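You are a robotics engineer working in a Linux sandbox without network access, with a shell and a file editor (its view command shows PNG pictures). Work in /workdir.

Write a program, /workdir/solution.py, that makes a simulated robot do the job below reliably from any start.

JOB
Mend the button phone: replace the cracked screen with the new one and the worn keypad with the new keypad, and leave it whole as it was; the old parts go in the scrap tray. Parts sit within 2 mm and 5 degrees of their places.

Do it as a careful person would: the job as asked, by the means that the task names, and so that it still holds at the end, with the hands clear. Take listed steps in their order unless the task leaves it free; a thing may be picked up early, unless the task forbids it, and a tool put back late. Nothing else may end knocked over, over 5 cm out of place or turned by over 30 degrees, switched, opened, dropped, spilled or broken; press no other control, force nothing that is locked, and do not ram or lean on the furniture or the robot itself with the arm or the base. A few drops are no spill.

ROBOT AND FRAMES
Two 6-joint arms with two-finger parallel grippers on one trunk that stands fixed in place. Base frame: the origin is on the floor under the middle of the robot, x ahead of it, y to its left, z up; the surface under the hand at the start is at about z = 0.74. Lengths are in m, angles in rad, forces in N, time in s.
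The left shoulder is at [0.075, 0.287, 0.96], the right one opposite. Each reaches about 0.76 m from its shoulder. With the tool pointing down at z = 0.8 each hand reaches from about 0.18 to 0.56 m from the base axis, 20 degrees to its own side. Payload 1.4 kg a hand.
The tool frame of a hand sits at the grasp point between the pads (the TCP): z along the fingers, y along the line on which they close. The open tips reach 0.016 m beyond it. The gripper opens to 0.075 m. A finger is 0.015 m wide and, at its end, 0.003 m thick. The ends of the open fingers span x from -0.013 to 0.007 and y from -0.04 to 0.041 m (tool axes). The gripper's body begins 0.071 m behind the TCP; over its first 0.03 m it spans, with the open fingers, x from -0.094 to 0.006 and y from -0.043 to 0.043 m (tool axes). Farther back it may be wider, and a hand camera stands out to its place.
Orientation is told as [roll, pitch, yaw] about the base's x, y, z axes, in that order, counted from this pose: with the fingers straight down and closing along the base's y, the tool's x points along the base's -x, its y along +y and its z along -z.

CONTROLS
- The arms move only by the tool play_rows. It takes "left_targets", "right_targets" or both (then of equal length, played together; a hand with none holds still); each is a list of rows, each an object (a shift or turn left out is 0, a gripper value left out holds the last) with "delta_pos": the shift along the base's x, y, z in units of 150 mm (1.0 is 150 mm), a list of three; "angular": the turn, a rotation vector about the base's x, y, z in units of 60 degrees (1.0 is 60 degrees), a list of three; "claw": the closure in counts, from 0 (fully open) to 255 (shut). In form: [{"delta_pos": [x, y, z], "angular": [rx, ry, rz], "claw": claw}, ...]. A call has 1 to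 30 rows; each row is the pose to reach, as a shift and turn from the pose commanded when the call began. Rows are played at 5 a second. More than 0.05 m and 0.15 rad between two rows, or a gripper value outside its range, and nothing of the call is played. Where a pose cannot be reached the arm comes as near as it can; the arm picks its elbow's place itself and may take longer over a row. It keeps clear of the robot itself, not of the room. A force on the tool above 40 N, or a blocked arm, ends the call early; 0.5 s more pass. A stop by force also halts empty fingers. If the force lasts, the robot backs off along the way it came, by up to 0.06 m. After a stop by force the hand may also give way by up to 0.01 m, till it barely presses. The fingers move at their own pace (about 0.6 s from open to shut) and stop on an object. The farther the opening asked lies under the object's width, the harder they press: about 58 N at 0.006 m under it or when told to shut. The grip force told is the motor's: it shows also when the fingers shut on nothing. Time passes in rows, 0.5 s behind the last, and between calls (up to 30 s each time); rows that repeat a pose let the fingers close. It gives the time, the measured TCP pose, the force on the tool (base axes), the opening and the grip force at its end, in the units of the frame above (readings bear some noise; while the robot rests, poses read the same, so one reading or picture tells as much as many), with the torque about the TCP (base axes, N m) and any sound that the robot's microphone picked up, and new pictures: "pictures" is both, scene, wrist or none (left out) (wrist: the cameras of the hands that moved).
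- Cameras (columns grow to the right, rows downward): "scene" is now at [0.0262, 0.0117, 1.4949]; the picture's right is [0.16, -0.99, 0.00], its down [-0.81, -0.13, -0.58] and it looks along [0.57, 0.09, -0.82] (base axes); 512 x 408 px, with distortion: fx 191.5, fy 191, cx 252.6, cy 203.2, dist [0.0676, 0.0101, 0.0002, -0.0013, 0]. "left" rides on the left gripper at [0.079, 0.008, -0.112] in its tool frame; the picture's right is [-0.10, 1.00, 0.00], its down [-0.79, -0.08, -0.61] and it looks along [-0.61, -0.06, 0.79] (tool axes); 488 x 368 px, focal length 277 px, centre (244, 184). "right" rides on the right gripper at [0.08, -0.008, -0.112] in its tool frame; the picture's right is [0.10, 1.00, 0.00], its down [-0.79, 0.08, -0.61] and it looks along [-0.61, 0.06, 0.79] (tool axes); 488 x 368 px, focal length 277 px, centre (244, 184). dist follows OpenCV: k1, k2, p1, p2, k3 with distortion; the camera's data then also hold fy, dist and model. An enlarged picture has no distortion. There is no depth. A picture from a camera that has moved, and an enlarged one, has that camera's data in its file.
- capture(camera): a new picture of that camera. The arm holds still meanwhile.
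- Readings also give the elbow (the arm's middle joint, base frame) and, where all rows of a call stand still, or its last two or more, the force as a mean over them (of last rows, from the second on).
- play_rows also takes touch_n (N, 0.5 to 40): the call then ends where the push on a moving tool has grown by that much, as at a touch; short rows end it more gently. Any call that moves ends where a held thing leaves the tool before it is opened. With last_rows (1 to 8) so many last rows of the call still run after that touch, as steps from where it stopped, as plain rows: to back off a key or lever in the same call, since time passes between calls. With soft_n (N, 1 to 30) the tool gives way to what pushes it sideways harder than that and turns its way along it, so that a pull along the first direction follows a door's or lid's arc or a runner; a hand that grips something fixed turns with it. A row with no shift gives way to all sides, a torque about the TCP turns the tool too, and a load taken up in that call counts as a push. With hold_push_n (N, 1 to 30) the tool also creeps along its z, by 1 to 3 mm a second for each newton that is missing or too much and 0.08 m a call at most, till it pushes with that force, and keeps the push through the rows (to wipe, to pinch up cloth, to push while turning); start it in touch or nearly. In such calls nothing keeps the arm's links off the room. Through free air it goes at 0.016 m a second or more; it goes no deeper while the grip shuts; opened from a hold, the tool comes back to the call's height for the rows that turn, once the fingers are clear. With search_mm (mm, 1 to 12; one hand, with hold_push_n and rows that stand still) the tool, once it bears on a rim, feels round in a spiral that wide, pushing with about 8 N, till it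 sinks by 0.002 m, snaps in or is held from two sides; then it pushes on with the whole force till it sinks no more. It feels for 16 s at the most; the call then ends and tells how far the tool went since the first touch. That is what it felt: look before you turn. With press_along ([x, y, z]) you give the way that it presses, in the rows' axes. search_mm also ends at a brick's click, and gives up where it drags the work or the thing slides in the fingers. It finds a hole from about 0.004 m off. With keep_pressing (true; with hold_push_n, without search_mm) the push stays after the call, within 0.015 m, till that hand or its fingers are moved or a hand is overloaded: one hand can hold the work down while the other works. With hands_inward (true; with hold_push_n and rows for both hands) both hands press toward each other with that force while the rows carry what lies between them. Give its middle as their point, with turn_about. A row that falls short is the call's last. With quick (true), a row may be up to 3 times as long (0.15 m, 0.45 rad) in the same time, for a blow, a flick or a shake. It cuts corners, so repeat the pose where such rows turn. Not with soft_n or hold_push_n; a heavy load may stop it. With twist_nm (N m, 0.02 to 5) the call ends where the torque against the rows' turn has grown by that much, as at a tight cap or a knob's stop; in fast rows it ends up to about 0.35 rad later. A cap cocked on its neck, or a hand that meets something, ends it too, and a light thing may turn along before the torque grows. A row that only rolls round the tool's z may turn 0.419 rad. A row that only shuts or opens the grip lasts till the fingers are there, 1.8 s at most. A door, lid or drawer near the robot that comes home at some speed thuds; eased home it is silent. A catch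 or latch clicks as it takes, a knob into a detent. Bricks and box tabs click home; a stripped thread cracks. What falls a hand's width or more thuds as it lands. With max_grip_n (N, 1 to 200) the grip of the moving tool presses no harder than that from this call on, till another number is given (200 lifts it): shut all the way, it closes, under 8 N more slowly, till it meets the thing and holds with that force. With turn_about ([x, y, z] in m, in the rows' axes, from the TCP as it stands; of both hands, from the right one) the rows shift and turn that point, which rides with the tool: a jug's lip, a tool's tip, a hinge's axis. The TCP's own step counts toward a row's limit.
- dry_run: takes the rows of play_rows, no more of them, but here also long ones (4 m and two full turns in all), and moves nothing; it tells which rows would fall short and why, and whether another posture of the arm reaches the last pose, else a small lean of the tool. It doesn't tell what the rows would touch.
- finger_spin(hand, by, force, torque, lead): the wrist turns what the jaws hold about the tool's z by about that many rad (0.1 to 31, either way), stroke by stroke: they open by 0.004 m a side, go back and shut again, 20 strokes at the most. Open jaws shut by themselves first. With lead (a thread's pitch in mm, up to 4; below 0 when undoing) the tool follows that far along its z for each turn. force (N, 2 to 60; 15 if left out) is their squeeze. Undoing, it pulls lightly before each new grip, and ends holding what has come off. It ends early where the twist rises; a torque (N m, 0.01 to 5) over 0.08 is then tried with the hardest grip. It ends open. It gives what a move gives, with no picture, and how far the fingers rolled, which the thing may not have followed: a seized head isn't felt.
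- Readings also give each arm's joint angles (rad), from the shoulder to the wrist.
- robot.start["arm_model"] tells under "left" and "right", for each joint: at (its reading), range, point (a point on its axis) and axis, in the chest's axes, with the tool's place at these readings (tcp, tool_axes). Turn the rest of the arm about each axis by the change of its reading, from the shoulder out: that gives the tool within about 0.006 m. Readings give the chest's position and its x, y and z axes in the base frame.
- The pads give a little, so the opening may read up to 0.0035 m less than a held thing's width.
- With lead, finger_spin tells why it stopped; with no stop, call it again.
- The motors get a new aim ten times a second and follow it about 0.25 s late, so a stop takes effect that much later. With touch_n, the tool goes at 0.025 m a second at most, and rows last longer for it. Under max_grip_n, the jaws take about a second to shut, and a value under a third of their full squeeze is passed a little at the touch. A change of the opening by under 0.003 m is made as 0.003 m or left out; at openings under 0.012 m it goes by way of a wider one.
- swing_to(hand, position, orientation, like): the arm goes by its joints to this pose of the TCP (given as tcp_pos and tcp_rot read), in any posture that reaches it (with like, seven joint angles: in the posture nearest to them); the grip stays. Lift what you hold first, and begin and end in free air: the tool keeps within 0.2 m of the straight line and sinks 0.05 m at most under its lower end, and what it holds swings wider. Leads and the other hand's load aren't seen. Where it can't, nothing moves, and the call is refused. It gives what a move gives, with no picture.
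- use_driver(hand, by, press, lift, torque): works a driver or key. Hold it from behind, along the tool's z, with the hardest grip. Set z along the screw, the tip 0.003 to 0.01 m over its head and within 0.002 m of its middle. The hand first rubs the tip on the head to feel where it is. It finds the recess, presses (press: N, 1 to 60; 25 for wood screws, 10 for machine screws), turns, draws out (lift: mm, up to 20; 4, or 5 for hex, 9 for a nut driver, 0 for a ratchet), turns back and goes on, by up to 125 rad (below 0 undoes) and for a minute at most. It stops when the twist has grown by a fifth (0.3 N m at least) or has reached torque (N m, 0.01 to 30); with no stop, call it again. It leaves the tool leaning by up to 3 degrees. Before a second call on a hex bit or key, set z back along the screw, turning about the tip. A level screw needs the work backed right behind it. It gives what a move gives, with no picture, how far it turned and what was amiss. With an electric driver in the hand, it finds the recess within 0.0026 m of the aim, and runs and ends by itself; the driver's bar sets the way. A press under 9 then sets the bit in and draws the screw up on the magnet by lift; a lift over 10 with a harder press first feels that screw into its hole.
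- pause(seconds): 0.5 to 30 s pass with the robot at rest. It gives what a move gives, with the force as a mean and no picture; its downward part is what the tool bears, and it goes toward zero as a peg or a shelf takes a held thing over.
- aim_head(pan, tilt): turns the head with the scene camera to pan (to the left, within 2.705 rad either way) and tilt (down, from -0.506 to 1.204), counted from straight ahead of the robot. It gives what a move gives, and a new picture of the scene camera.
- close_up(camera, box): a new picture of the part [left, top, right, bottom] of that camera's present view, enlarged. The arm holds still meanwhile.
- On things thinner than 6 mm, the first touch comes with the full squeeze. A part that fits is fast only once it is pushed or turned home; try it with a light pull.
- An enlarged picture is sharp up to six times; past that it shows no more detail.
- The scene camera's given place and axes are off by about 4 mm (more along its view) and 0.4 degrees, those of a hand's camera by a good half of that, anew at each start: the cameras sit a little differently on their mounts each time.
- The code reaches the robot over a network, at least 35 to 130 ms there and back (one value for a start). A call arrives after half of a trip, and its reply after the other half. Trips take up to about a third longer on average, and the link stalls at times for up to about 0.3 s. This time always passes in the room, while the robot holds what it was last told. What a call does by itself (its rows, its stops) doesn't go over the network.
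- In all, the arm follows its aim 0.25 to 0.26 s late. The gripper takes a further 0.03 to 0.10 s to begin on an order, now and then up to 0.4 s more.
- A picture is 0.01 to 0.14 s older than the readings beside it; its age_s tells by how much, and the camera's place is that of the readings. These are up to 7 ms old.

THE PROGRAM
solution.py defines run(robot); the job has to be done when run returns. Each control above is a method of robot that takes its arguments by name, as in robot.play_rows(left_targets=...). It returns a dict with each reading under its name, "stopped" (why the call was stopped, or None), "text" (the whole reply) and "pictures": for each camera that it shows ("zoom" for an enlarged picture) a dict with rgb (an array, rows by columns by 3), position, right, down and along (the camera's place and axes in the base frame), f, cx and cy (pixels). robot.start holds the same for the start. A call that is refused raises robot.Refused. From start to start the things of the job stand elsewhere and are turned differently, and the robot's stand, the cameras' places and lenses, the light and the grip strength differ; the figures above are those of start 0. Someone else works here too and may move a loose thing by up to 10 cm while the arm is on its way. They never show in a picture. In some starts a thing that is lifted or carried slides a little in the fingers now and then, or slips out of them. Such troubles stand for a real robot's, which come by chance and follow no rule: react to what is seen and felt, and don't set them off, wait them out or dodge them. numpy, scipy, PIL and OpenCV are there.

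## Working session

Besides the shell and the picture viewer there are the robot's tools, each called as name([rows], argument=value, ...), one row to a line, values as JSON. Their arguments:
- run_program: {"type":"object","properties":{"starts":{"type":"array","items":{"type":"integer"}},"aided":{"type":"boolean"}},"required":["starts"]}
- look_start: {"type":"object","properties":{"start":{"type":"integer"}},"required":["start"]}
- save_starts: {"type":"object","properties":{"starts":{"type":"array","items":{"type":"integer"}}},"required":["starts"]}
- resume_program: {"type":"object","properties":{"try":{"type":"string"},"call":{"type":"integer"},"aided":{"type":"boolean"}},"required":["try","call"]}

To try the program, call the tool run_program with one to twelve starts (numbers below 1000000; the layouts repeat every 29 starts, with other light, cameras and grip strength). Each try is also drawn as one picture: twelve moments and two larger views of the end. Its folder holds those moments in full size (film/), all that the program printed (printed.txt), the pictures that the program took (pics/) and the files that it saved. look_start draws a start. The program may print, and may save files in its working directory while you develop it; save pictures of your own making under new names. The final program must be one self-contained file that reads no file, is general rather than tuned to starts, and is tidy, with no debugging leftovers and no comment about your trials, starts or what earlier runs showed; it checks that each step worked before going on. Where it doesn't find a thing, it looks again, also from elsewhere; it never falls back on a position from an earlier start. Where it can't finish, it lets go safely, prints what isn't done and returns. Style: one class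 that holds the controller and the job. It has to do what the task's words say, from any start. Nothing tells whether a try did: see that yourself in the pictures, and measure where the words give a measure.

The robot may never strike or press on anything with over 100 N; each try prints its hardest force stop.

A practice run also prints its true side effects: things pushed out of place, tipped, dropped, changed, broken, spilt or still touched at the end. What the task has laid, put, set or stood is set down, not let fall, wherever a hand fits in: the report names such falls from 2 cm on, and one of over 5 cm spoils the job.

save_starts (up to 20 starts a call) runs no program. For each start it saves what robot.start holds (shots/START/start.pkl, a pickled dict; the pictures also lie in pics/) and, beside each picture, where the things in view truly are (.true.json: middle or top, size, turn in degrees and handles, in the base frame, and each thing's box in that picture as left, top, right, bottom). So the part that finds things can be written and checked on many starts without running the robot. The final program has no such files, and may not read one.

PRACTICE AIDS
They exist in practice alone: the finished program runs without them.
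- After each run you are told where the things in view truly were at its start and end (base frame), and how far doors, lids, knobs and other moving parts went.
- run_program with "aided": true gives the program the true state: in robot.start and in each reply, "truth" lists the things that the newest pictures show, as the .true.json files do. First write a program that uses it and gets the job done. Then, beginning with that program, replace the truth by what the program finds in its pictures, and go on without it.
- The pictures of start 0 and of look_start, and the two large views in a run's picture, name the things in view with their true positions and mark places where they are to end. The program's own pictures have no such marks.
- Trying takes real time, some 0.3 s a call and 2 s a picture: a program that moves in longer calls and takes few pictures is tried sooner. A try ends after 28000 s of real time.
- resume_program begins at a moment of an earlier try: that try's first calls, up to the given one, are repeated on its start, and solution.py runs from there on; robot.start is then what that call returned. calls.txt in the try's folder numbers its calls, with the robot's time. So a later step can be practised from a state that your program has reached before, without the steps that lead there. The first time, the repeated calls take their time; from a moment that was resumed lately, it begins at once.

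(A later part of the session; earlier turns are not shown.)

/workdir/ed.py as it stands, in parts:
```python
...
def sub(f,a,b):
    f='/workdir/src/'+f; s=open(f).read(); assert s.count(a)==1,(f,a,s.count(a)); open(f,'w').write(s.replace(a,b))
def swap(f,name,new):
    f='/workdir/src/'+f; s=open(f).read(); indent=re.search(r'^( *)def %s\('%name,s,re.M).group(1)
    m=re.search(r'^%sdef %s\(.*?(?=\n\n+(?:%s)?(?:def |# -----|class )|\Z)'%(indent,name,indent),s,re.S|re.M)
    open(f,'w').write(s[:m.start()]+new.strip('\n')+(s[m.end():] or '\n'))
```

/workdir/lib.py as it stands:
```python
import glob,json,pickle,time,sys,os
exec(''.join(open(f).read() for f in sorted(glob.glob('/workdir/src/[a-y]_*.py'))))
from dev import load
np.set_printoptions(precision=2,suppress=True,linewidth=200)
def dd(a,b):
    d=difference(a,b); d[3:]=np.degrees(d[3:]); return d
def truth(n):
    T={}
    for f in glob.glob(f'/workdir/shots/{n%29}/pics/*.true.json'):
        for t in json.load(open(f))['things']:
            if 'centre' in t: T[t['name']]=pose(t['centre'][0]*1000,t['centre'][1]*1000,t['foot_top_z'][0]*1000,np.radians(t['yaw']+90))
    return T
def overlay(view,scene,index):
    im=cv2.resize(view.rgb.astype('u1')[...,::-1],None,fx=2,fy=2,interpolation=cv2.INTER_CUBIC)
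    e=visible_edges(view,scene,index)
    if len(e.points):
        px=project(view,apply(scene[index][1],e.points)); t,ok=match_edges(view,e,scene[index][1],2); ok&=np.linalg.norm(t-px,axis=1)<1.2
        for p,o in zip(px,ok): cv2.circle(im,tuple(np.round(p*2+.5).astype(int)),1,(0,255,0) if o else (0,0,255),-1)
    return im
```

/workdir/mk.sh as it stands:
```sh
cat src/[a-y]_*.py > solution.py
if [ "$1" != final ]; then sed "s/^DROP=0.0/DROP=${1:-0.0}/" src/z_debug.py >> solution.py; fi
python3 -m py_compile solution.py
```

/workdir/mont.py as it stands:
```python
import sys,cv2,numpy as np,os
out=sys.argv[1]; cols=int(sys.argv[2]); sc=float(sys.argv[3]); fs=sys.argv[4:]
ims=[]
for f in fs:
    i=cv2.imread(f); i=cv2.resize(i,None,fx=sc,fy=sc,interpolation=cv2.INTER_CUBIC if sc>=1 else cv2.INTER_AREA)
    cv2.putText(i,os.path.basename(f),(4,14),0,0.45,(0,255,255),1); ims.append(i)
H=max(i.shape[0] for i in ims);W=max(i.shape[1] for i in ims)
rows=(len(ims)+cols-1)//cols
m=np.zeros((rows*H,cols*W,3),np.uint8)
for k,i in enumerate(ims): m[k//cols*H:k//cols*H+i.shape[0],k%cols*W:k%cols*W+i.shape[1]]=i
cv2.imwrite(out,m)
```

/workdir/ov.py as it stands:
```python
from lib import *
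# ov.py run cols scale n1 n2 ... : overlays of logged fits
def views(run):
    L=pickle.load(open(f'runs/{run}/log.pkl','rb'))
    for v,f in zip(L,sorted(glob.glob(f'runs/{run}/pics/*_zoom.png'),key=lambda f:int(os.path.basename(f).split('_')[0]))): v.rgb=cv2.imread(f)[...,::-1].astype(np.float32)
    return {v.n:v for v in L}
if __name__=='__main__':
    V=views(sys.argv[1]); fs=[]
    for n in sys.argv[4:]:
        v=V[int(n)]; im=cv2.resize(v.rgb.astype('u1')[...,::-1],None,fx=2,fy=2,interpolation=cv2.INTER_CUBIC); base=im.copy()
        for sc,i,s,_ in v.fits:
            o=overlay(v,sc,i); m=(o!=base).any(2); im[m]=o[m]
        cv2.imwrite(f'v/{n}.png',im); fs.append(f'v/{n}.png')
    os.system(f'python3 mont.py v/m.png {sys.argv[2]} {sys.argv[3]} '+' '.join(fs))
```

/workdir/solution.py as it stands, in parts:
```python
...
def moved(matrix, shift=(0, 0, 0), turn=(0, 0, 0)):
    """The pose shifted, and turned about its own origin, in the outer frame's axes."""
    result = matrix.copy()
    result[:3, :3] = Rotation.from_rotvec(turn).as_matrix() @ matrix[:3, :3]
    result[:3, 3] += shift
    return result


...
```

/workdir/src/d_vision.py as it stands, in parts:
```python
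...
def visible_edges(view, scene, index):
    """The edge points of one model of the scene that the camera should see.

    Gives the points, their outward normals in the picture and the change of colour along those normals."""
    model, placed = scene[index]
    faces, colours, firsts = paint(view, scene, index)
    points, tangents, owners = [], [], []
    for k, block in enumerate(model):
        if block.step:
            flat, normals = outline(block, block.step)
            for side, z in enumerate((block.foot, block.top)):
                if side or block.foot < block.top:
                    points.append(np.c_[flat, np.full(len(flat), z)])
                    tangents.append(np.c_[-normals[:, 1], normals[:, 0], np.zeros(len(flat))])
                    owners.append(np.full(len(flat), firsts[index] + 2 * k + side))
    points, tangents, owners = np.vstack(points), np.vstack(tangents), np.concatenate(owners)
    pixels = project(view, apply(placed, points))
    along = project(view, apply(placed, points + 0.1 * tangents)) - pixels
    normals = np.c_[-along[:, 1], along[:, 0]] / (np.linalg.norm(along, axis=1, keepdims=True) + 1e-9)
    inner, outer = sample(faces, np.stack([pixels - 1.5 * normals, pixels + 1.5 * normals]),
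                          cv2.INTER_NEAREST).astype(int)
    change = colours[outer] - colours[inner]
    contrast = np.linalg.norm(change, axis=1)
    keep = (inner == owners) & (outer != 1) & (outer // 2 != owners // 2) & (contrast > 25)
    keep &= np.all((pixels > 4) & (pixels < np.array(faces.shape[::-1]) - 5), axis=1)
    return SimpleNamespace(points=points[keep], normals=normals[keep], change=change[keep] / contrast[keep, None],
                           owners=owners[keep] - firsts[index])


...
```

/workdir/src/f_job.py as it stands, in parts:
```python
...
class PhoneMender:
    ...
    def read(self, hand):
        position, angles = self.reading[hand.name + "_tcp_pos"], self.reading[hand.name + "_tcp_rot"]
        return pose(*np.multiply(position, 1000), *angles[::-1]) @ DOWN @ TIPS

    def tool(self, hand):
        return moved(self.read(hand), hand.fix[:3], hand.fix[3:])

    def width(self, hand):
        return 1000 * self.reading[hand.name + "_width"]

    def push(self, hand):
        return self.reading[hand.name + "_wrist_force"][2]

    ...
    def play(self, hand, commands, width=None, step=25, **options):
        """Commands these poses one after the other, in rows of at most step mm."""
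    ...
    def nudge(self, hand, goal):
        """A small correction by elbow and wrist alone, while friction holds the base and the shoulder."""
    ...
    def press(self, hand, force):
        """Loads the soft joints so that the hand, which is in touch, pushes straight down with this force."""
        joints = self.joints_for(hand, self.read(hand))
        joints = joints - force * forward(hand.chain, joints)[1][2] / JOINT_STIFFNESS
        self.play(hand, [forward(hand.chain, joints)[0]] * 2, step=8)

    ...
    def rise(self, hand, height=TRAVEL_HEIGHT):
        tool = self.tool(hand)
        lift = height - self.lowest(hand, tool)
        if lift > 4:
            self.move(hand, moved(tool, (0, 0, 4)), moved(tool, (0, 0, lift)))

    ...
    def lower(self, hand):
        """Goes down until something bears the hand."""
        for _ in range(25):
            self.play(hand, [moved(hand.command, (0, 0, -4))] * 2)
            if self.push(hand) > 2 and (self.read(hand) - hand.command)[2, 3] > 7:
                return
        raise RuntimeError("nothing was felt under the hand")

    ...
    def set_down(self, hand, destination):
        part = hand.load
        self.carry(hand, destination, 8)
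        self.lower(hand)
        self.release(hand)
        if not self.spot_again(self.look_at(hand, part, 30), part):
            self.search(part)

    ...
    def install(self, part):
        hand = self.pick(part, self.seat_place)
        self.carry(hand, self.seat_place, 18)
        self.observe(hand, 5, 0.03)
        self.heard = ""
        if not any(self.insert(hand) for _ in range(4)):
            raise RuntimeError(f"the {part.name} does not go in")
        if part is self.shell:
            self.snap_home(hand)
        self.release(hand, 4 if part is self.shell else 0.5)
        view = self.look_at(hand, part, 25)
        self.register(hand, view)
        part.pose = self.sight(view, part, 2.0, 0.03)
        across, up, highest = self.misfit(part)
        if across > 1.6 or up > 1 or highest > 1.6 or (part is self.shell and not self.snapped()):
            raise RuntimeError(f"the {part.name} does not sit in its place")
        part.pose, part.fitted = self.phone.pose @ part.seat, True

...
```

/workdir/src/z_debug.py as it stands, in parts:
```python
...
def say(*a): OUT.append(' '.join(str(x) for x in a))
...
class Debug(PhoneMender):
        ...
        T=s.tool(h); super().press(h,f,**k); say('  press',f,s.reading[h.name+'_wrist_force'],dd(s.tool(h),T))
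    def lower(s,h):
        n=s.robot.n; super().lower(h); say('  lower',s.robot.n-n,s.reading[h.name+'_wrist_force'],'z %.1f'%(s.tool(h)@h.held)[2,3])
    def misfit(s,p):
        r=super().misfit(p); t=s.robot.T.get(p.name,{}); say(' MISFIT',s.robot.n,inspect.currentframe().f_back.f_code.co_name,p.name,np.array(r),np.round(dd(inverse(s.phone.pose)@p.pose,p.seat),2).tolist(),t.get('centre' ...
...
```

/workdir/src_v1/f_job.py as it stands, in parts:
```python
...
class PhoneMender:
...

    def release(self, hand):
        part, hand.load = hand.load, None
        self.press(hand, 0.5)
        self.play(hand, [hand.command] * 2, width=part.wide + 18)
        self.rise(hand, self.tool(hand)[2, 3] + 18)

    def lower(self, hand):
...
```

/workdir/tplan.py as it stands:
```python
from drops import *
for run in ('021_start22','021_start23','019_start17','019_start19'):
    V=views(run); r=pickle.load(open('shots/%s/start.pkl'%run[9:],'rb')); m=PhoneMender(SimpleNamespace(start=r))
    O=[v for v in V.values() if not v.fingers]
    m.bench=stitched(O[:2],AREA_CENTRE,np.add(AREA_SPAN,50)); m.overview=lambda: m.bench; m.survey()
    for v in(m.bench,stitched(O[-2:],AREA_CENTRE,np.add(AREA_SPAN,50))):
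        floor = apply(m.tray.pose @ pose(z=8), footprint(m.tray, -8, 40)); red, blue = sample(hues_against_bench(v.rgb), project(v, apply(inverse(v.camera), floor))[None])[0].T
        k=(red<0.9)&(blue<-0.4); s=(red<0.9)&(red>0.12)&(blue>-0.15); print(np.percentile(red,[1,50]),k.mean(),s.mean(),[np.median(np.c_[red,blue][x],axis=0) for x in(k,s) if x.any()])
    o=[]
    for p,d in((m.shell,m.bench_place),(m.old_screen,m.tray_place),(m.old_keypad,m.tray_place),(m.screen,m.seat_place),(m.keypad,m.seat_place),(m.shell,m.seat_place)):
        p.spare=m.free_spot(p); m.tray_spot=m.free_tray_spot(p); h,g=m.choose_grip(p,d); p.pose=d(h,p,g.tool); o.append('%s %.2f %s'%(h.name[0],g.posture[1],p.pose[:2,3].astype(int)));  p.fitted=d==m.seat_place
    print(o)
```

```bash
cd /workdir && python3 - <<'EOF'
from ed import *
sub('d_vision.py','''    change = colours[outer] - colours[inner]
''','''    change = colours[outer] - colours[inner]
    blue = colours[:, 2] > 2 * colours[:, 0]
    change -= ((blue[inner] | blue[outer]) * change.mean(axis=1))[:, None]
''')
sub('d_vision.py','''    Gives the points, their outward normals in the picture and the change of colour along those normals."""''',
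'''    Gives the points, their outward normals in the picture and the change of colour along those normals.
    The edges of the blue shell are told by their hue alone."""''')
swap('f_job.py','release','''
    def release(self, hand):
        hand.load = None
        self.play(hand, [hand.command] * 4, width=self.width(hand) + 18)
        self.rise(hand, self.tool(hand)[2, 3] + 18)
''')
swap('f_job.py','lower','''
    def lay_down(self, hand):
        """Goes down until something bears the hand, eases off so that the fingers drag nothing along, and lets go."""
        for _ in range(25):
            self.play(hand, [moved(hand.command, (0, 0, -4))] * 2)
            if self.push(hand) > 2 and (self.read(hand) - hand.command)[2, 3] > 7:
                self.press(hand, 0)
                self.nudge(hand, moved(self.tool(hand), (0, 0, 1.5)))
                self.release(hand)
                return
        raise RuntimeError("nothing was felt under the hand")
''')
sub('f_job.py','''        self.lower(hand)
        self.release(hand)
        if not self.spot_again''','''        self.lay_down(hand)
        if not self.spot_again''')
sub('f_job.py','''                self.lower(hand)
                self.release(hand)
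''','''                self.lay_down(hand)
''')
sub('f_job.py','''        self.release(hand, 4 if part is self.shell else 0.5)
''','''        self.press(hand, 4 if part is self.shell else 0.5)
        self.release(hand)
''')
sub('z_debug.py','''    def lower(s,h):
        n=s.robot.n; super().lower(h); say('  lower',s.robot.n-n,s.reading[h.name+'_wrist_force'],'z %.1f'%(s.tool(h)@h.held)[2,3])
''','')
EOF
grep -n tilt_of src/*.py *.py | grep -v solution.py | head; bash mk.sh && python3 tplan.py && python3 tdrop.py | tail -40
```

```text
src/c_geom.py:45:def tilt_of(matrix):
tdrop.py:9:    return '%s y%4.0f t%3.0f/%d%s'%(c.round().astype(int),(np.degrees(yaw_of(p.pose))-t['yaw']-90+180)%360-180,np.degrees(tilt_of(p.pose)),t['tilt'],'F' if p.face else '')
[1.24 1.53] 0.0 0.0 []
[0.17 1.45] 0.158125 0.1175 [array([ 0.51, -0.68], dtype=float32), array([0.28, 0.12], dtype=float32)]
['r 0.18 [336   6]', 'l 0.60 [510 112]', 'r 0.54 [442 111]', 'r 0.36 [495 -85]', 'r 0.18 [443 -84]', 'r 0.18 [469 -85]']
[1.3  1.57] 0.0 0.0 []
[0.16 1.55] 0.0125 0.115625 [array([ 0.65, -0.74], dtype=float32), array([0.28, 0.12], dtype=float32)]
['l 0.42 [380 111]', 'l 0.54 [554 220]', 'l 0.36 [486 221]', 'r 0.54 [540  21]', 'r 0.48 [488  21]', 'l 0.42 [514  21]']
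[1.28 1.52] 0.0 0.0 []
[0.43 1.49] 0.160625 0.0 [array([ 0.44, -0.52], dtype=float32)]
['r 0.24 [333  57]', 'l 0.54 [505 165]', 'l 0.36 [437 164]', 'r 0.36 [494 -32]', 'r 0.18 [442 -33]', 'r 0.24 [468 -33]']
[1.27 1.54] 0.0 0.0 []
[0.45 1.53] 0.07375 0.0 [array([ 0.5 , -0.65], dtype=float32)]
['r 0.24 [336  57]', 'l 0.54 [511 166]', 'l 0.36 [443 167]', 'r 0.36 [496 -32]', 'r 0.18 [444 -32]', 'r 0.24 [470 -32]']
019_start15 [1.72, 1.85, 1.7, 1.93, 1.72] 25.2
cracked s 1 [0.63, 1.24, 0.37, 1.72] [12  5 -1] y  -1 t  1/0 4s | 1 [1.86] [9 7 0] y  -0 t  1/0
worn keyp 1 [0.74, 0.76, 0.66, 1.66] [11  5  0] y  -0 t  9/10 4s | 1 [1.65] [ 9  8 -2] y   1 t 11/10
new scree 1 [1.79] [13  5  0] y   1 t  4/4 0s | 1 [1.85] [11  6 -1] y   1 t  4/4
new keypa 1 [1.69] [12  5  0] y  -2 t 10/14 0s | 1 [1.71] [10  5 -2] y   1 t 15/14
front she 1 [0.81, 1.65] [9 5 3] y  -1 t 38/37 2s | 1 [0.26, 1.43] [ 9  8 -2] y   0 t 36/37
019_start16 [1.7, 1.93, 1.9, 1.88, 1.76] 24.2
cracked s 1 [1.42, 1.49, 0.32] [-4 -3  2] y   2 t  4/0 2s | 1 [1.77] [-4 -2  1] y   0 t  1/0
new scree 1 [1.74] [-1 -3 -2] y   0 t 12/12 0s | 1 [1.89] [-3  0  1] y   0 t 10/12
new keypa 1 [1.79] [-2 -2  0] y   1 t 15/16 0s | 1 [1.67] [-4  1  1] y   0 t 15/16
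front she 1 [1.56] [-1 -3 -3] y  -0 t 15/14 0s | 1 [1.73] [-5  0  2] y  -0 t 12/14
019_start17 [1.71, 1.67, 1.89, 1.89, 1.73] 14.5
cracked s 1 [1.66] [-3 -4  1] y  -1 t  3/0 0s | 1 [1.75] [-3 -4  0] y   0 t  1/0
worn keyp 0 [0.67, 0.68, 0.94, 0.65, 0.98, 1.17, 1.15] [-10 -40  34] y 177 t  0/180 29s | 0 [0.4, 0.49, 0.58] [-10 -40  34] y 177 t  0/180
new scree 1 [1.7] [-2 -3 -1] y   1 t 12/10 0s | 1 [1.9] [-1 -5 -1] y   0 t 10/10
new keypa 1 [1.81] [ 0 -3 -2] y   0 t  7/7 0s | 1 [1.83] [-1 -6 -2] y  -0 t  8/7
front she 1 [1.4, 1.68] [-5 -3  4] y   1 t 31/29 2s | 1 [1.28, 1.52] [-4 -1  1] y   0 t 29/29
019_start18 [1.67, 1.92, 1.61, 1.88, 1.68] 23.5
cracked s 1 [1.63] [ 3  9 -2] y   1 t  6/7 0s | 1 [1.81] [ 0 10  1] y   0 t  7/7
worn keyp 1 [0.74, 1.09, 0.88, 1.69] [1 9 0] y   0 t  1/0 4s | 1 [1.61] [-1 10  2] y   0 t  0/0
new scree 1 [1.81] [ 3  9 -3] y   1 t  2/0 0s | 1 [1.93] [-1 11  0] y   1 t  0/0
new keypa 1 [1.88] [1 9 0] y   1 t  1/0 0s | 1 [1.92] [-2 10  2] y   1 t  1/0
front she 1 [1.56] [0 9 1] y  -0 t  8/7 0s | 1 [1.62] [-1 10  2] y   0 t  6/7
019_start19 [1.74, 1.72, 1.89, 1.8, 1.7] 16.8
cracked s 1 [0.41, 0.46, 0.44, 0.89, 1.16, 1.76] [ 1 -2  2] y-179 t  7/180F 11s | 1 [0.47, 0.69, 1.78] [ 2 -2 -7] y 180 t  3/180F
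worn keyp 1 [1.24, 1.39, 0.69] [ 0 -4  2] y  -2 t  2/0 1s | 1 [1.3, 1.38, 0.73] [-1 -1 -3] y  -1 t  1/0
new scree 1 [0.78, 0.77, 0.94, 0.95, 1.15, 1.84] [ 1 -3  1] y  -1 t 12/173F 10s | 0 [0.14, 0.19, 0.56] [ 1 -3  1] y  -1 t 12/173F
new keypa 1 [1.75] [ 1 -3 -2] y  -0 t  7/4 0s | 1 [1.71] [-1 -2  0] y  -0 t  4/4
front she 1 [1.48, 1.64] [-1 -3  3] y  -1 t  9/7 1s | 1 [1.62] [-2  0  0] y  -1 t  6/7
019_start20 [1.67, 1.92, 1.84, 1.87, 1.68] 20.9
cracked s 1 [1.67] [-4 -2  1] y   1 t  2/0 0s | 1 [1.84] [-4 -1  2] y   0 t  0/0
worn keyp 1 [1.5, 1.58] [-4 -1  0] y   0 t  8/9 1s | 1 [1.58] [-6 -1  4] y   0 t  9/9
new scree 1 [1.8] [ 0 -2 -4] y   0 t 16/16 0s | 1 [1.88] [-5  1  3] y   0 t 16/16
new keypa 1 [1.59] [-4 -1  0] y   0 t 14/15 0s | 1 [1.28, 1.77] [-7  1  4] y   0 t 15/15
front she 1 [1.63] [-4 -2 -1] y  -0 t  7/7 0s | 1 [1.76] [-7 -1  4] y  -0 t  7/7
```

run_program(starts=[24,25,26,28,29,30], aided=true)

```text
start 24: the program ran to its end; ended at 335 s after 304 calls; force stops 0; side effects: none; picture: runs/025_start24/film.png
truly, at the start (base frame, m): new screen middle [0.539, -0.111, 0.756], turned -74.0 degrees; new keypad middle [0.458, -0.134, 0.757], turned -74.0 degrees; front shell middle [0.47, 0.02, 0.77], turned -90.0 degrees; cracked screen middle [0.496, 0.02, 0.769], turned -90.0 degrees; worn keypad middle [0.444, 0.02, 0.77], turned -90.0 degrees; mend scrap top [0.475, 0.22, 0.744], turned -90.0 degrees; press plate middle [0.445, -0.392, 0.756], turned -90.0 degrees; scrap tray middle [0.475, 0.22, 0.752], turned -90.0 degrees; press base middle [0.445, -0.6, 0.767], turned -90.0 degrees; thumb nut middle [0.547, -0.43, 0.747], turned 0.0 degrees; thumb nut middle [0.547, -0.485, 0.747], turned 0.0 degrees; thumb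 nut middle [0.547, -0.375, 0.747], turned 0.0 degrees; thumb nut middle [0.547, -0.32, 0.747], turned 0.0 degrees; small parts mat middle [0.498, -0.123, 0.746], turned -74.0 degrees; glued phone middle [0.42, -0.79, 0.745], turned -90.0 degrees
truly, at the end (base frame, m): new screen middle [0.496, 0.02, 0.769], turned -90.0 degrees; new keypad middle [0.444, 0.02, 0.77], turned -90.0 degrees; front shell middle [0.47, 0.02, 0.77], turned -90.0 degrees; cracked screen middle [0.51, 0.222, 0.747], turned -99.0 degrees; worn keypad middle [0.44, 0.218, 0.748], turned -101.0 degrees; mend scrap top [0.475, 0.22, 0.744], turned -90.0 degrees; press plate middle [0.445, -0.392, 0.756], turned -90.0 degrees; press base middle [0.445, -0.6, 0.767], turned -90.0 degrees; scrap tray middle [0.475, 0.22, 0.752], turned -90.0 degrees; thumb nut middle [0.547, -0.375, 0.747], turned 0.0 degrees; thumb nut middle [0.547, -0.43, 0.747], turned 0.0 degrees; thumb nut middle [0.547, -0.32, 0.747], turned 0.0 degrees; thumb nut middle [0.547, -0.485, 0.747], turned 0.0 degrees; small parts mat middle [0.498, -0.123, 0.746], turned -74.0 degrees
304 The phone is mended.

start 25: the program ran to its end; ended at 355 s after 334 calls; force stops 0; side effects: none; picture: runs/025_start25/film.png
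truly, at the start (base frame, m): new screen middle [0.529, -0.192, 0.756], turned -81.0 degrees; new keypad middle [0.446, -0.205, 0.757], turned -81.0 degrees; front shell middle [0.47, -0.03, 0.77], turned -90.0 degrees; cracked screen middle [0.496, -0.03, 0.769], turned -90.0 degrees; worn keypad middle [0.444, -0.03, 0.77], turned -90.0 degrees; mend scrap top [0.475, 0.17, 0.744], turned -90.0 degrees; press plate middle [0.445, -0.442, 0.756], turned -90.0 degrees; scrap tray middle [0.475, 0.17, 0.752], turned -90.0 degrees; press base middle [0.445, -0.65, 0.767], turned -90.0 degrees; thumb nut middle [0.547, -0.48, 0.747], turned 0.0 degrees; thumb nut middle [0.547, -0.535, 0.747], turned 0.0 degrees; thumb nut middle [0.547, -0.425, 0.747], turned 0.0 degrees; thumb nut middle [0.547, -0.37, 0.747], turned 0.0 degrees; small parts mat middle [0.488, -0.198, 0.746], turned -81.0 degrees
truly, at the end (base frame, m): new screen middle [0.496, -0.03, 0.769], turned -90.0 degrees; new keypad middle [0.444, -0.03, 0.77], turned -90.0 degrees; front shell middle [0.47, -0.03, 0.77], turned -90.0 degrees; cracked screen middle [0.513, 0.171, 0.747], turned -106.0 degrees; worn keypad middle [0.449, 0.17, 0.748], turned -108.0 degrees; mend scrap top [0.475, 0.17, 0.744], turned -90.0 degrees; press plate middle [0.445, -0.442, 0.756], turned -90.0 degrees; thumb nut middle [0.547, -0.425, 0.747], turned 0.0 degrees; thumb nut middle [0.547, -0.37, 0.747], turned 0.0 degrees; thumb nut middle [0.547, -0.48, 0.747], turned 0.0 degrees; small parts mat middle [0.488, -0.198, 0.746], turned -81.0 degrees; press base middle [0.445, -0.65, 0.767], turned -90.0 degrees; scrap tray middle [0.475, 0.17, 0.752], turned -90.0 degrees; thumb nut middle [0.547, -0.535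, 0.747], turned 0.0 degrees
334 The phone is mended.

start 26: the program ran to its end; ended at 488 s after 457 calls; force stops 0; side effects: none; picture: runs/025_start26/film.png
truly, at the start (base frame, m): new screen middle [0.464, -0.049, 0.756], turned -72.0 degrees; new keypad middle [0.384, -0.075, 0.757], turned -72.0 degrees; front shell middle [0.47, 0.07, 0.77], turned -90.0 degrees; cracked screen middle [0.496, 0.07, 0.769], turned -90.0 degrees; worn keypad middle [0.444, 0.07, 0.77], turned -90.0 degrees; mend scrap top [0.475, 0.27, 0.744], turned -90.0 degrees; scrap tray middle [0.475, 0.27, 0.752], turned -90.0 degrees; small parts mat middle [0.424, -0.062, 0.746], turned -72.0 degrees; press plate middle [0.445, -0.342, 0.756], turned -90.0 degrees; thumb nut middle [0.547, -0.27, 0.747], turned 0.0 degrees; thumb nut middle [0.547, -0.325, 0.747], turned 0.0 degrees; leaflet middle [0.751, 0.039, 0.873], turned -81.0 degrees
truly, at the end (base frame, m): new screen middle [0.496, 0.07, 0.769], turned -90.0 degrees; new keypad middle [0.444, 0.07, 0.77], turned -90.0 degrees; front shell middle [0.47, 0.07, 0.77], turned -90.0 degrees; cracked screen middle [0.512, 0.27, 0.747], turned -92.0 degrees; worn keypad middle [0.445, 0.27, 0.748], turned -93.0 degrees; mend scrap top [0.475, 0.27, 0.744], turned -90.0 degrees; press plate middle [0.445, -0.342, 0.756], turned -90.0 degrees; press base middle [0.445, -0.55, 0.767], turned -90.0 degrees; scrap tray middle [0.475, 0.27, 0.752], turned -90.0 degrees; thumb nut middle [0.547, -0.38, 0.747], turned 0.0 degrees; thumb nut middle [0.547, -0.435, 0.747], turned 0.0 degrees; thumb nut middle [0.547, -0.325, 0.747], turned 0.0 degrees; thumb nut middle [0.547, -0.27, 0.747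], turned 0.0 degrees; small parts mat middle [0.424, -0.062, 0.746], turned -72.0 degrees; glued phone middle [0.42, -0.74, 0.745], turned -90.0 degrees
276 the new screen does not go in; 457 The phone is mended.

start 28: the program ran to its end; ended at 389 s after 345 calls; force stops 0; side effects: none; picture: runs/025_start28/film.png
truly, at the start (base frame, m): new screen middle [0.419, -0.054, 0.756], turned -87.0 degrees; new keypad middle [0.335, -0.058, 0.757], turned -87.0 degrees; front shell middle [0.47, 0.07, 0.77], turned -90.0 degrees; cracked screen middle [0.496, 0.07, 0.769], turned -90.0 degrees; worn keypad middle [0.444, 0.07, 0.77], turned -90.0 degrees; mend scrap top [0.475, 0.27, 0.744], turned -90.0 degrees; small parts mat middle [0.377, -0.056, 0.746], turned -87.0 degrees; scrap tray middle [0.475, 0.27, 0.752], turned -90.0 degrees; press plate middle [0.445, -0.342, 0.756], turned -90.0 degrees; thumb nut middle [0.547, -0.27, 0.747], turned 0.0 degrees
truly, at the end (base frame, m): new screen middle [0.496, 0.07, 0.769], turned -90.0 degrees; new keypad middle [0.444, 0.07, 0.77], turned -90.0 degrees; front shell middle [0.47, 0.07, 0.77], turned -90.0 degrees; cracked screen middle [0.515, 0.269, 0.747], turned -94.0 degrees; worn keypad middle [0.444, 0.272, 0.748], turned -95.0 degrees; mend scrap top [0.475, 0.27, 0.744], turned -90.0 degrees; press plate middle [0.445, -0.342, 0.756], turned -90.0 degrees; press base middle [0.445, -0.55, 0.767], turned -90.0 degrees; scrap tray middle [0.475, 0.27, 0.752], turned -90.0 degrees; thumb nut middle [0.547, -0.38, 0.747], turned 0.0 degrees; thumb nut middle [0.547, -0.435, 0.747], turned 0.0 degrees; thumb nut middle [0.547, -0.325, 0.747], turned 0.0 degrees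; thumb nut middle [0.547, -0.27, 0.747], turned 0.0 degrees; small parts mat middle [0.377, -0.056, 0.746], turned -87.0 degrees; glued phone middle [0.42, -0.74, 0.745], turned -90.0 degrees
233 the new keypad slipped out of the fingers; 234 the left hand was stopped in row 1 (left hand): the held thing left the tool; the commanded pose is now the measured one; 345 The phone is mended.

start 29: the program ran to its end; ended at 320 s after 292 calls; force stops 0; side effects: none; picture: runs/025_start29/film.png
truly, at the start (base frame, m): new screen middle [0.49, -0.216, 0.756], turned -124.0 degrees; new keypad middle [0.421, -0.169, 0.757], turned -124.0 degrees; front shell middle [0.47, -0.03, 0.77], turned -90.0 degrees; cracked screen middle [0.496, -0.03, 0.769], turned -90.0 degrees; worn keypad middle [0.444, -0.03, 0.77], turned -90.0 degrees; mend scrap top [0.475, 0.17, 0.744], turned -90.0 degrees; small parts mat middle [0.455, -0.193, 0.746], turned -124.0 degrees; scrap tray middle [0.475, 0.17, 0.752], turned -90.0 degrees; press plate middle [0.445, -0.442, 0.756], turned -90.0 degrees; thumb nut middle [0.547, -0.425, 0.747], turned 0.0 degrees; thumb nut middle [0.547, -0.48, 0.747], turned 0.0 degrees; thumb nut middle [0.547, -0.535, 0.747], turned 0.0 degrees
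truly, at the end (base frame, m): new screen middle [0.496, -0.03, 0.769], turned -90.0 degrees; new keypad middle [0.444, -0.03, 0.77], turned -90.0 degrees; front shell middle [0.47, -0.03, 0.77], turned -90.0 degrees; cracked screen middle [0.514, 0.169, 0.747], turned -105.0 degrees; worn keypad middle [0.444, 0.169, 0.748], turned -108.0 degrees; mend scrap top [0.475, 0.17, 0.744], turned -90.0 degrees; press plate middle [0.445, -0.442, 0.756], turned -90.0 degrees; thumb nut middle [0.547, -0.425, 0.747], turned 0.0 degrees; thumb nut middle [0.547, -0.37, 0.747], turned 0.0 degrees; thumb nut middle [0.547, -0.48, 0.747], turned 0.0 degrees; small parts mat middle [0.455, -0.193, 0.746], turned -124.0 degrees; press base middle [0.445, -0.65, 0.767], turned -90.0 degrees; thumb nut middle [0.547, -0.535, 0.747], turned 0.0 degrees; scrap tray middle [0.475, 0.17, 0.752], turned -90.0 degrees
292 The phone is mended.

start 30: the program ran to its end; ended at 356 s after 307 calls; force stops 0; side effects: none; picture: runs/025_start30/film.png
truly, at the start (base frame, m): new screen middle [0.455, -0.23, 0.756], turned -115.0 degrees; new keypad middle [0.379, -0.194, 0.757], turned -115.0 degrees; front shell middle [0.47, -0.03, 0.77], turned -90.0 degrees; cracked screen middle [0.496, -0.03, 0.769], turned -90.0 degrees; worn keypad middle [0.444, -0.03, 0.77], turned -90.0 degrees; mend scrap top [0.475, 0.17, 0.744], turned -90.0 degrees; small parts mat middle [0.417, -0.212, 0.746], turned -115.0 degrees; scrap tray middle [0.475, 0.17, 0.752], turned -90.0 degrees; thumb nut middle [0.547, -0.37, 0.747], turned 0.0 degrees; press plate middle [0.445, -0.442, 0.756], turned -90.0 degrees; leaflet middle [0.706, -0.162, 0.873], turned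 -86.0 degrees; thumb nut middle [0.547, -0.425, 0.747], turned 0.0 degrees; thumb nut middle [0.547, -0.48, 0.747], turned 0.0 degrees
truly, at the end (base frame, m): new screen middle [0.496, -0.03, 0.769], turned -90.0 degrees; new keypad middle [0.444, -0.03, 0.77], turned -90.0 degrees; front shell middle [0.47, -0.03, 0.77], turned -90.0 degrees; cracked screen middle [0.512, 0.169, 0.747], turned -105.0 degrees; worn keypad middle [0.442, 0.17, 0.748], turned -107.0 degrees; mend scrap top [0.475, 0.17, 0.744], turned -90.0 degrees; press plate middle [0.445, -0.442, 0.756], turned -90.0 degrees; small parts mat middle [0.417, -0.212, 0.746], turned -115.0 degrees; thumb nut middle [0.547, -0.425, 0.747], turned 0.0 degrees; thumb nut middle [0.547, -0.37, 0.747], turned 0.0 degrees; thumb nut middle [0.547, -0.48, 0.747], turned 0.0 degrees; press base middle [0.445, -0.65, 0.767], turned -90.0 degrees; thumb nut middle [0.547, -0.535, 0.747], turned 0.0 degrees; scrap tray middle [0.475, 0.17, 0.752], turned -90.0 degrees
307 The phone is mended.
```

```bash
cd /workdir && awk '/GRIP .* new screen/{p=1} p{print} /PRINT 276/{exit}' runs/025_start26/log.txt | cut -c1-150
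```

```text
GRIP 125 new screen [464.8 -42.9 753.7   2.0   1.8  18.9] left [0.0, 0.54, 0.0] z 4.4 open 18 cost 0.6 0s
  spot 129 new screen True [1.91] [-0.9 -1.5 -1.2 -2.5 -1.7 -1.0] 
GRIP 129 new screen [463.9 -44.4 752.6  -0.7   0.5  17.9] left [0.0, 0.54, 0.0] z 4.4 open 18 cost 0.6 0s
  settle [-2.2  2.1 -3.2  0.5  0.4 -0.1] 3 [ 0.2  0.0 -0.9 -0.0 -0.0  0.1]
  sight 134 new screen 1.00 [-0.2 -0.0  0.5 -0.1  0.1 -0.1]
  settle [-0.0 -0.2  4.7 -0.1 -0.1 -0.2] 8 [ 0.2 -0.6  1.5 -0.5 -0.3 -0.2]
  sight 144 new screen 0.99 [ 0.2  0.5 -0.0  0.0  0.0  0.1]
  settle [ 0.0 -1.1  1.6 -0.6 -0.3 -0.2] 3 [ 0.0 -0.2  0.2 -0.4 -0.4 -0.2]
  sight 148 new screen 0.99 [ 0.5  0.2 -0.3 -0.0 -0.1  0.0]
  sight 152 new screen 0.97 [-0.1  0.0  0.6  1.0  0.5  0.1]
 picked 152 w 40.3 corner [-1.7 -0.1 -0.4] [ -1.4 -31.3   0.2]
  sight 156 new screen 0.99 [-0.0 -0.0  0.0 -0.0 -0.0 -0.1]
  sight 156 phone 1.00 [ 2.2  1.6  1.0 -0.7 -0.3 -1.0]
  sight 158 new screen 0.98 [ 0.0 -0.0 -0.0  0.0  0.0  0.0]
  sight 158 phone 1.00 [-0.1  0.9 -0.8  0.1 -0.0 -0.1]
  sight 160 new screen 0.98 [-0.0  0.0  0.0 -0.0  0.0 -0.0]
  sight 160 phone 1.00 [ 0.2 -0.2  0.2 -0.0  0.0  0.0]
  settle [-0.6  0.3  0.9  0.3  0.3  0.2] 0 [-0.6  0.3  0.9  0.3  0.3  0.2]
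  settle [-0.6  0.3  4.3  0.3  0.3  0.2] 6 [ 0.1  0.0  0.2 -0.2 -0.7  0.0]
  sight 167 new screen 0.97 [ 0.0  0.0 -0.0  0.0 -0.0  0.0]
  sight 167 phone 0.98 [-0.1 -0.4  0.7 -0.0  0.0 -0.1]
  press 4 [0.3, 0.5, 3.0] [-1.2  0.3 -1.1  0.3  0.2 -0.2]
  sight 172 new screen 0.97 [ 0.0  0.0  0.0 -0.0 -0.1 -0.0]
  sight 172 phone 0.99 [-1.4 -0.5 -0.9  0.1  0.2 -0.3]
 MISFIT 172 insert new screen [3.2 2.0 3.2] [3.15, -0.37, 2.04, -0.63, -2.26, 0.01] [0.499, 0.07, 0.771] 2
  sight 174 new screen 0.97 [-0.0  0.0 -0.0 -0.0  0.0 -0.0]
  sight 174 phone 1.00 [ 1.6  0.8  1.0 -0.1 -0.2  0.4]
  sight 176 new screen 0.97 [-0.0 -0.0  0.0  0.0 -0.0  0.0]
  sight 176 phone 1.00 [-0.1  0.1 -0.7  0.0  0.0  0.0]
  sight 178 new screen 0.97 [-0.0  0.0  0.0 -0.0  0.0 -0.0]
  sight 178 phone 0.99 [-0.0 -0.2  0.5 -0.0 -0.0  0.0]
  settle [-2.3  0.7 -0.7  0.0  0.4  0.0] 6 [-0.0 -0.4 -0.0 -0.2 -0.5 -0.0]
  settle [-0.0 -0.4  3.4 -0.2 -0.5 -0.0] 8 [ 1.3 -0.6  1.2  0.0 -1.4 -0.1]
  sight 193 new screen 0.98 [ 0.0 -0.0  0.0 -0.0  0.2 -0.0]
  sight 193 phone 0.99 [-0.9 -1.6  0.0 -0.0 -0.0 -0.3]
  settle [ 2.2  1.2  1.2  0.0 -1.2  0.3] 8 [ 1.2 -0.6  1.0 -0.6 -0.7  0.1]
  sight 202 new screen 0.97 [ 0.0 -0.0 -0.0  0.0  0.0 -0.0]
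  sight 202 phone 1.00 [ 0.4  0.5 -0.0 -0.0 -0.0  0.1]
  settle [ 0.8 -1.2  1.1 -0.6 -0.7 -0.1] 8 [-0.1  0.0  0.1 -0.6 -0.6 -0.1]
  sight 211 new screen 0.97 [-0.0  0.0  0.0 -0.0  0.0  0.0]
  sight 211 phone 0.98 [ 0.1  0.5  0.3 -0.0  0.0 -0.0]
  press 4 [-0.2, 0.1, 2.6] [-0.5  0.6 -0.9  0.1  0.0  0.0]
  sight 216 new screen 0.97 [ 0.1 -0.0 -0.0  0.0 -0.0  0.0]
  sight 216 phone 0.97 [-0.9  0.3 -1.1  0.0  0.3 -0.1]
 MISFIT 216 insert new screen [0.4 1.6 2.5] [0.21, 0.22, 1.59, -0.48, -1.76, -0.16] [0.496, 0.07, 0.77] 2
  sight 218 new screen 0.98 [-0.1  0.0  0.0 -0.0  0.0 -0.0]
  sight 218 phone 0.99 [ 1.3  0.4  0.6  0.1 -0.2  0.2]
  settle [-0.1  0.3 -0.4 -0.0  0.3 -0.2] 0 [-0.1  0.3 -0.4 -0.0  0.3 -0.2]
  settle [-0.1  0.3  3.0 -0.0  0.3 -0.2] 8 [-0.8  1.2 -0.6 -0.0 -0.4 -0.1]
  sight 227 new screen 0.98 [-0.0 -0.0  0.0 -0.0  0.0  0.0]
  sight 227 phone 0.99 [-0.7 -0.9 -0.1  0.0 -0.1 -0.1]
  settle [-0.1  2.2 -0.5 -0.1 -0.3  0.1] 4 [ 0.1 -0.1 -0.4 -0.9 -0.1  0.0]
  sight 232 new screen 0.99 [ 0.0  0.0 -0.0 -0.0 -0.0 -0.0]
  sight 232 phone 0.97 [ 0.2  0.0  0.1 -0.1  0.1  0.0]
  press 4 [-0.3, -0.4, 4.1] [-0.5  0.3 -0.7  0.1  0.0 -0.1]
  sight 237 new screen 0.96 [ 0.1 -0.0 -0.0  0.0 -0.0 -0.0]
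  sight 237 phone 0.99 [-0.5  0.6 -0.6  0.1  0.1 -0.1]
 MISFIT 237 insert new screen [0.8 1.8 2.7] [0.02, -0.57, 1.83, -1.19, -1.19, -0.41] [0.496, 0.069, 0.77] 2
  sight 239 new screen 0.98 [ 0.0  0.0 -0.0  0.0 -0.0  0.0]
  sight 239 phone 0.99 [-0.1 -1.8  1.0  0.0 -0.2  0.1]
  settle [-0.5  1.2  0.3 -0.0  0.1 -0.0] 7 [-0.4  0.4 -0.1 -0.8  0.5 -0.3]
  settle [-0.4  0.4  3.3 -0.8  0.5 -0.3] 7 [-0.2  0.1  0.4 -0.9 -0.2 -0.5]
  sight 254 new screen 0.97 [-0.1  0.0  0.0 -0.0  0.0  0.0]
  sight 254 phone 0.99 [ 0.4  1.0 -0.0 -0.0  0.1 -0.0]
  settle [-0.7 -0.9  0.5 -0.9 -0.3 -0.5] 8 [ 1.0  0.4  0.4 -0.7 -0.7 -0.1]
  sight 263 new screen 0.97 [-0.0 -0.0  0.0 -0.0 -0.0 -0.0]
  sight 263 phone 0.99 [ 0.3 -0.0 -0.0 -0.1 -0.0  0.0]
  settle [ 0.7  0.4  0.5 -0.6 -0.7 -0.1] 7 [ 0.1 -0.2  0.4 -0.6 -0.7 -0.1]
  sight 271 new screen 0.97 [ 0.0 -0.0 -0.0  0.0 -0.0  0.0]
  sight 271 phone 0.98 [-0.3 -0.1 -0.1  0.1 -0.0  0.0]
  press 4 [-0.6, -0.1, 4.0] [-1.1  0.4 -1.1  0.2  0.1 -0.1]
  sight 276 new screen 0.94 [ 0.0  0.0  0.0 -0.0 -0.0 -0.0]
  sight 276 phone 0.97 [-0.5  1.4 -1.1  0.0  0.2 -0.1]
 MISFIT 276 insert new screen [0.2 1.7 2.9] [0.13, 0.03, 1.73, -0.84, -2.13, -0.21] [0.496, 0.07, 0.77] 2
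PRINT 276 Mishap: the new screen does not go in
```

```bash
cd /workdir && awk '/GRIP .* new keypad/{p=1} p{print} /install new keypad/{exit}' runs/025_start28/log.txt | grep -v settle | cut -c1-190; sed -n '/^22[5-9]/p;/^23[0-9]/p' runs/025_start28/trace.txt
```

```text
GRIP 186 new keypad [335.4 -66.3 752.9   0.0   0.5   2.7] left [0.0, 0.18, 0.0] z 2.3 open 18 cost 0.2 0s
  spot 189 new keypad True [1.74] [-6.0 -5.7 -1.8 -0.9  0.6 -0.2] 
GRIP 189 new keypad [329.4 -72.0 751.1  -0.9   1.2   2.6] left [0.0, 0.18, 0.0] z 2.3 open 18 cost 0.2 0s
  sight 191 new keypad 0.79 [ 0.8 -0.1  0.2 -0.0 -0.1  0.0]
  sight 196 new keypad 0.77 [ 0.2  0.2  0.8  0.1  0.1 -0.1]
  sight 201 new keypad 0.79 [ 0.6  0.8 -0.4  0.0 -0.0  0.3]
  sight 212 new keypad 0.79 [ 0.0 -2.8 -0.5  0.1 -0.1 -0.6]
  sight 218 new keypad 0.78 [ 0.0 -0.5  0.7 -0.2  0.0 -0.1]
  sight 226 new keypad 0.79 [-0.2  1.6 -0.2  0.1 -0.1 -0.4]
  sight 228 new keypad 0.79 [ 0.7  0.8 -0.3 -0.1  0.0 -0.1]
  sight 232 new keypad 0.80 [-0.9  0.2  0.8  2.0  0.2  0.1]
 picked 232 w 40.2 corner [-5.0 -0.2  0.1] [ -2.0 -10.5   0.2]
  !! 233 play_rows stopped in row 4 (left hand): the held thing left the tool; the commanded pose is now the measured one []
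PRINT 233 Mishap: the new keypad slipped out of the fingers
  !! 234 play_rows stopped in row 1 (left hand): the held thing left the tool; the commanded pose is now the measured one []
PRINT 234 Mishap: the left hand was stopped in row 1 (left hand): the held thing left the tool; the commanded pose is now the measured one
  spot o239 scrap tray True [1.47] [ 0.2  1.7  0.0  0.0  0.0 -1.4] 
  spot o239 parts mat True [1.87] [ 0.0 -0.0  0.0  0.0  0.0 -0.0] 
  spot o239 cracked screen True [1.56] [-0.0 -0.0  0.0  0.0  0.0  0.0] 
  spot o239 worn keypad True [1.05, 1.29, 0.68] [-0.0 -0.0  0.0  0.3  0.1  0.2] 
  spot o239 new keypad True [1.74] [  3.4   6.7 -31.9  -0.8  -1.3   0.3] 
  spot o239 front shell True [1.74] [ 0.0 -0.0 -0.0  0.0 -0.0 -0.0] 
GRIP 239 new keypad [332.1 -61.6 752.9   1.0   0.3   1.9] left [0.0, 0.18, 0.0] z 2.3 open 18 cost 0.2 0s
  spot 242 new keypad True [1.75] [-5.9 -5.7 -2.0 -1.6  0.8  0.1] 
GRIP 242 new keypad [326.2 -67.3 750.9  -0.6   1.1   1.9] left [0.0, 0.18, 0.0] z 2.3 open 18 cost 0.2 0s
  sight 245 new keypad 0.80 [ 1.2  0.2  0.6 -0.3 -0.0 -0.1]
  sight 250 new keypad 0.76 [ 1.0  0.8 -0.1  0.1 -0.0  0.3]
  sight 254 new keypad 0.80 [ 0.4  0.1  0.7 -0.1  0.0 -0.6]
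 picked 254 w 40.2 corner [-6.2 -0.1  1.0] [ -0.5 -10.9   0.5]
  sight 258 new keypad 0.84 [-0.2  0.1  0.1  0.0  0.2  0.1]
  sight 258 phone 1.00 [-0.3  1.2 -2.7 -0.3  0.4  0.4]
  sight 260 new keypad 0.83 [ 0.0 -0.0  0.0  0.0 -0.0  0.0]
  sight 260 phone 0.98 [-0.3 -0.4 -0.2 -0.0 -0.1 -0.0]
  sight 268 new keypad 0.83 [ 0.0 -0.0 -0.0 -0.0 -0.0  0.0]
  sight 268 phone 0.94 [-0.5 -0.9  0.6 -0.0  0.1 -0.1]
  sight 277 new keypad 0.85 [ 0.0 -0.0  0.0  0.0 -0.1 -0.0]
  sight 277 phone 0.96 [-0.1 -0.3 -0.1  0.0 -0.0  0.0]
  sight 286 new keypad 0.83 [-0.0  0.0 -0.0 -0.0  0.1  0.0]
  sight 286 phone 0.95 [-0.0  0.1 -0.1  0.0 -0.1  0.0]
  press 4 [0.6, 0.1, 3.6] [-0.4  0.1 -0.9  0.1  0.0  0.0]
  sight 291 new keypad 0.84 [-0.1  0.0  0.1  0.1  0.9  0.0]
  sight 291 phone 0.95 [-0.5  0.0 -0.8  0.2  0.1 -0.1]
 MISFIT 291 insert new keypad [0.2 0.2 0.3] [-0.14, 0.09, 0.17, -0.47, -0.0, -0.04] [0.444, 0.07, 0.771] 1
  press 0.5 [-0.7, -0.2, -1.6] [ 0.1 -0.3  0.7 -0.1 -0.0 -0.0]
  sight 295 phone 0.91 [ 1.0  0.4  1.5 -0.1  0.0  0.1]
  sight 295 new keypad 0.86 [-0.4  0.5 -0.6  0.6  0.1 -0.0]
 MISFIT 295 install new keypad [0.5 0.2 0.3] [-0.46, 0.21, 0.22, -0.03, 0.11, -0.06] [0.444, 0.07, 0.77] 0
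225 l nudge [331.9 -74.5 754.7] lag [ 0  0  5 -4 -3 -1] [1.3, -1.1, -0.5] w58.2 0.1
227 l nudge [332.4 -72.8 754.3] lag [ 2  0  6 -5  4  3] [0.4, -0.6, 0.8] w58.2 0.0
229 l shut [331.8 -72.0 753.5] lag [ 1  0  1 -3  0  0] [0.3, 0.2, -0.2] w40.2 17.0
230 l shut [331.8 -72.0 753.4] lag [ 1  0  1 -3  0  0] [0.1, -0.6, 0.2] w40.2 17.4
231 l move [330.2 -69.2 761.5] lag [  0 -18  -8   2  -1   0] [0.3, 0.3, -1.0] w40.2 16.9
233 l move [329.8 -68.5 786.0] lag [0 0 0 0 0 0] [-1.3, 0.9, -0.1] w11.4 0.0
234 l move [329.3 -67.7 786.5] lag [0 0 0 0 0 0] [-1.0, 0.8, -0.3] w0.0 1.9
235 l move [328.5 -66.4 826.5] lag [  1 -14 -10   6   0   0] [0.8, -0.3, -0.6] w0.0 2.8
236 l park [271.9 399.3 954.2] lag [  0 -14  10   2  -5  -2] [0.1, -0.3, -0.5] w0.0 2.2
```

```bash
cd /workdir && python3 ov.py 025_start26 2 0.8 216 276; grep -h "picked\|MISFIT" runs/025_start26/log.txt | cut -c1-150
```

```text
 picked 41 w 49.0 corner [-5.2  0.0  1.5] [  0.1 -10.7  -0.1]
 picked 73 w 40.3 corner [-4.9 -0.0  1.5] [  0.1 -13.9   0.0]
 picked 105 w 40.3 corner [-6.6  0.0  0.7] [  0.1 -10.3   0.1]
 picked 152 w 40.3 corner [-1.7 -0.1 -0.4] [ -1.4 -31.3   0.2]
 MISFIT 172 insert new screen [3.2 2.0 3.2] [3.15, -0.37, 2.04, -0.63, -2.26, 0.01] [0.499, 0.07, 0.771] 2
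 MISFIT 216 insert new screen [0.4 1.6 2.5] [0.21, 0.22, 1.59, -0.48, -1.76, -0.16] [0.496, 0.07, 0.77] 2
 MISFIT 237 insert new screen [0.8 1.8 2.7] [0.02, -0.57, 1.83, -1.19, -1.19, -0.41] [0.496, 0.069, 0.77] 2
 MISFIT 276 insert new screen [0.2 1.7 2.9] [0.13, 0.03, 1.73, -0.84, -2.13, -0.21] [0.496, 0.07, 0.77] 2
 picked 306 w 40.3 corner [-4.5  0.0  0.5] [  0.3 -13.7  -0.0]
 MISFIT 325 insert new screen [0.5 0.5 0.8] [-0.53, -0.06, 0.52, -0.64, -0.19, -0.0] [0.496, 0.07, 0.769] 1
 MISFIT 329 install new screen [0.5 0.2 0.3] [-0.51, 0.0, 0.24, -0.11, 0.14, 0.0] [0.496, 0.07, 0.769] 0
 picked 350 w 40.3 corner [-6.2 -0.0  2.0] [ -0.5 -10.0  -0.0]
 MISFIT 385 insert new keypad [1.7 2.1 2.9] [1.59, -0.2, 2.08, -0.52, -1.43, 0.16] [0.445, 0.07, 0.773] 1
 MISFIT 403 insert new keypad [0.2 0.3 0.9] [-0.1, 0.05, 0.34, -0.5, -0.79, -0.08] [0.444, 0.07, 0.771] 1
 MISFIT 407 install new keypad [0.4 0.2 0.3] [-0.33, 0.2, 0.21, -0.05, -0.26, -0.05] [0.444, 0.07, 0.77] 0
 picked 426 w 49.0 corner [-4.3 -0.0  1.2] [ -0.2 -11.2   0.1]
 MISFIT 443 insert front shell [0.3 1.4 2.7] [-0.09, 0.04, 1.44, -0.81, -0.86, 0.23] [0.47, 0.07, 0.771] 1
 MISFIT 452 install front shell [0.2 0.1 0.2] [-0.04, -0.15, 0.08, 0.16, 0.07, 0.02] [0.47, 0.07, 0.77] 0
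```

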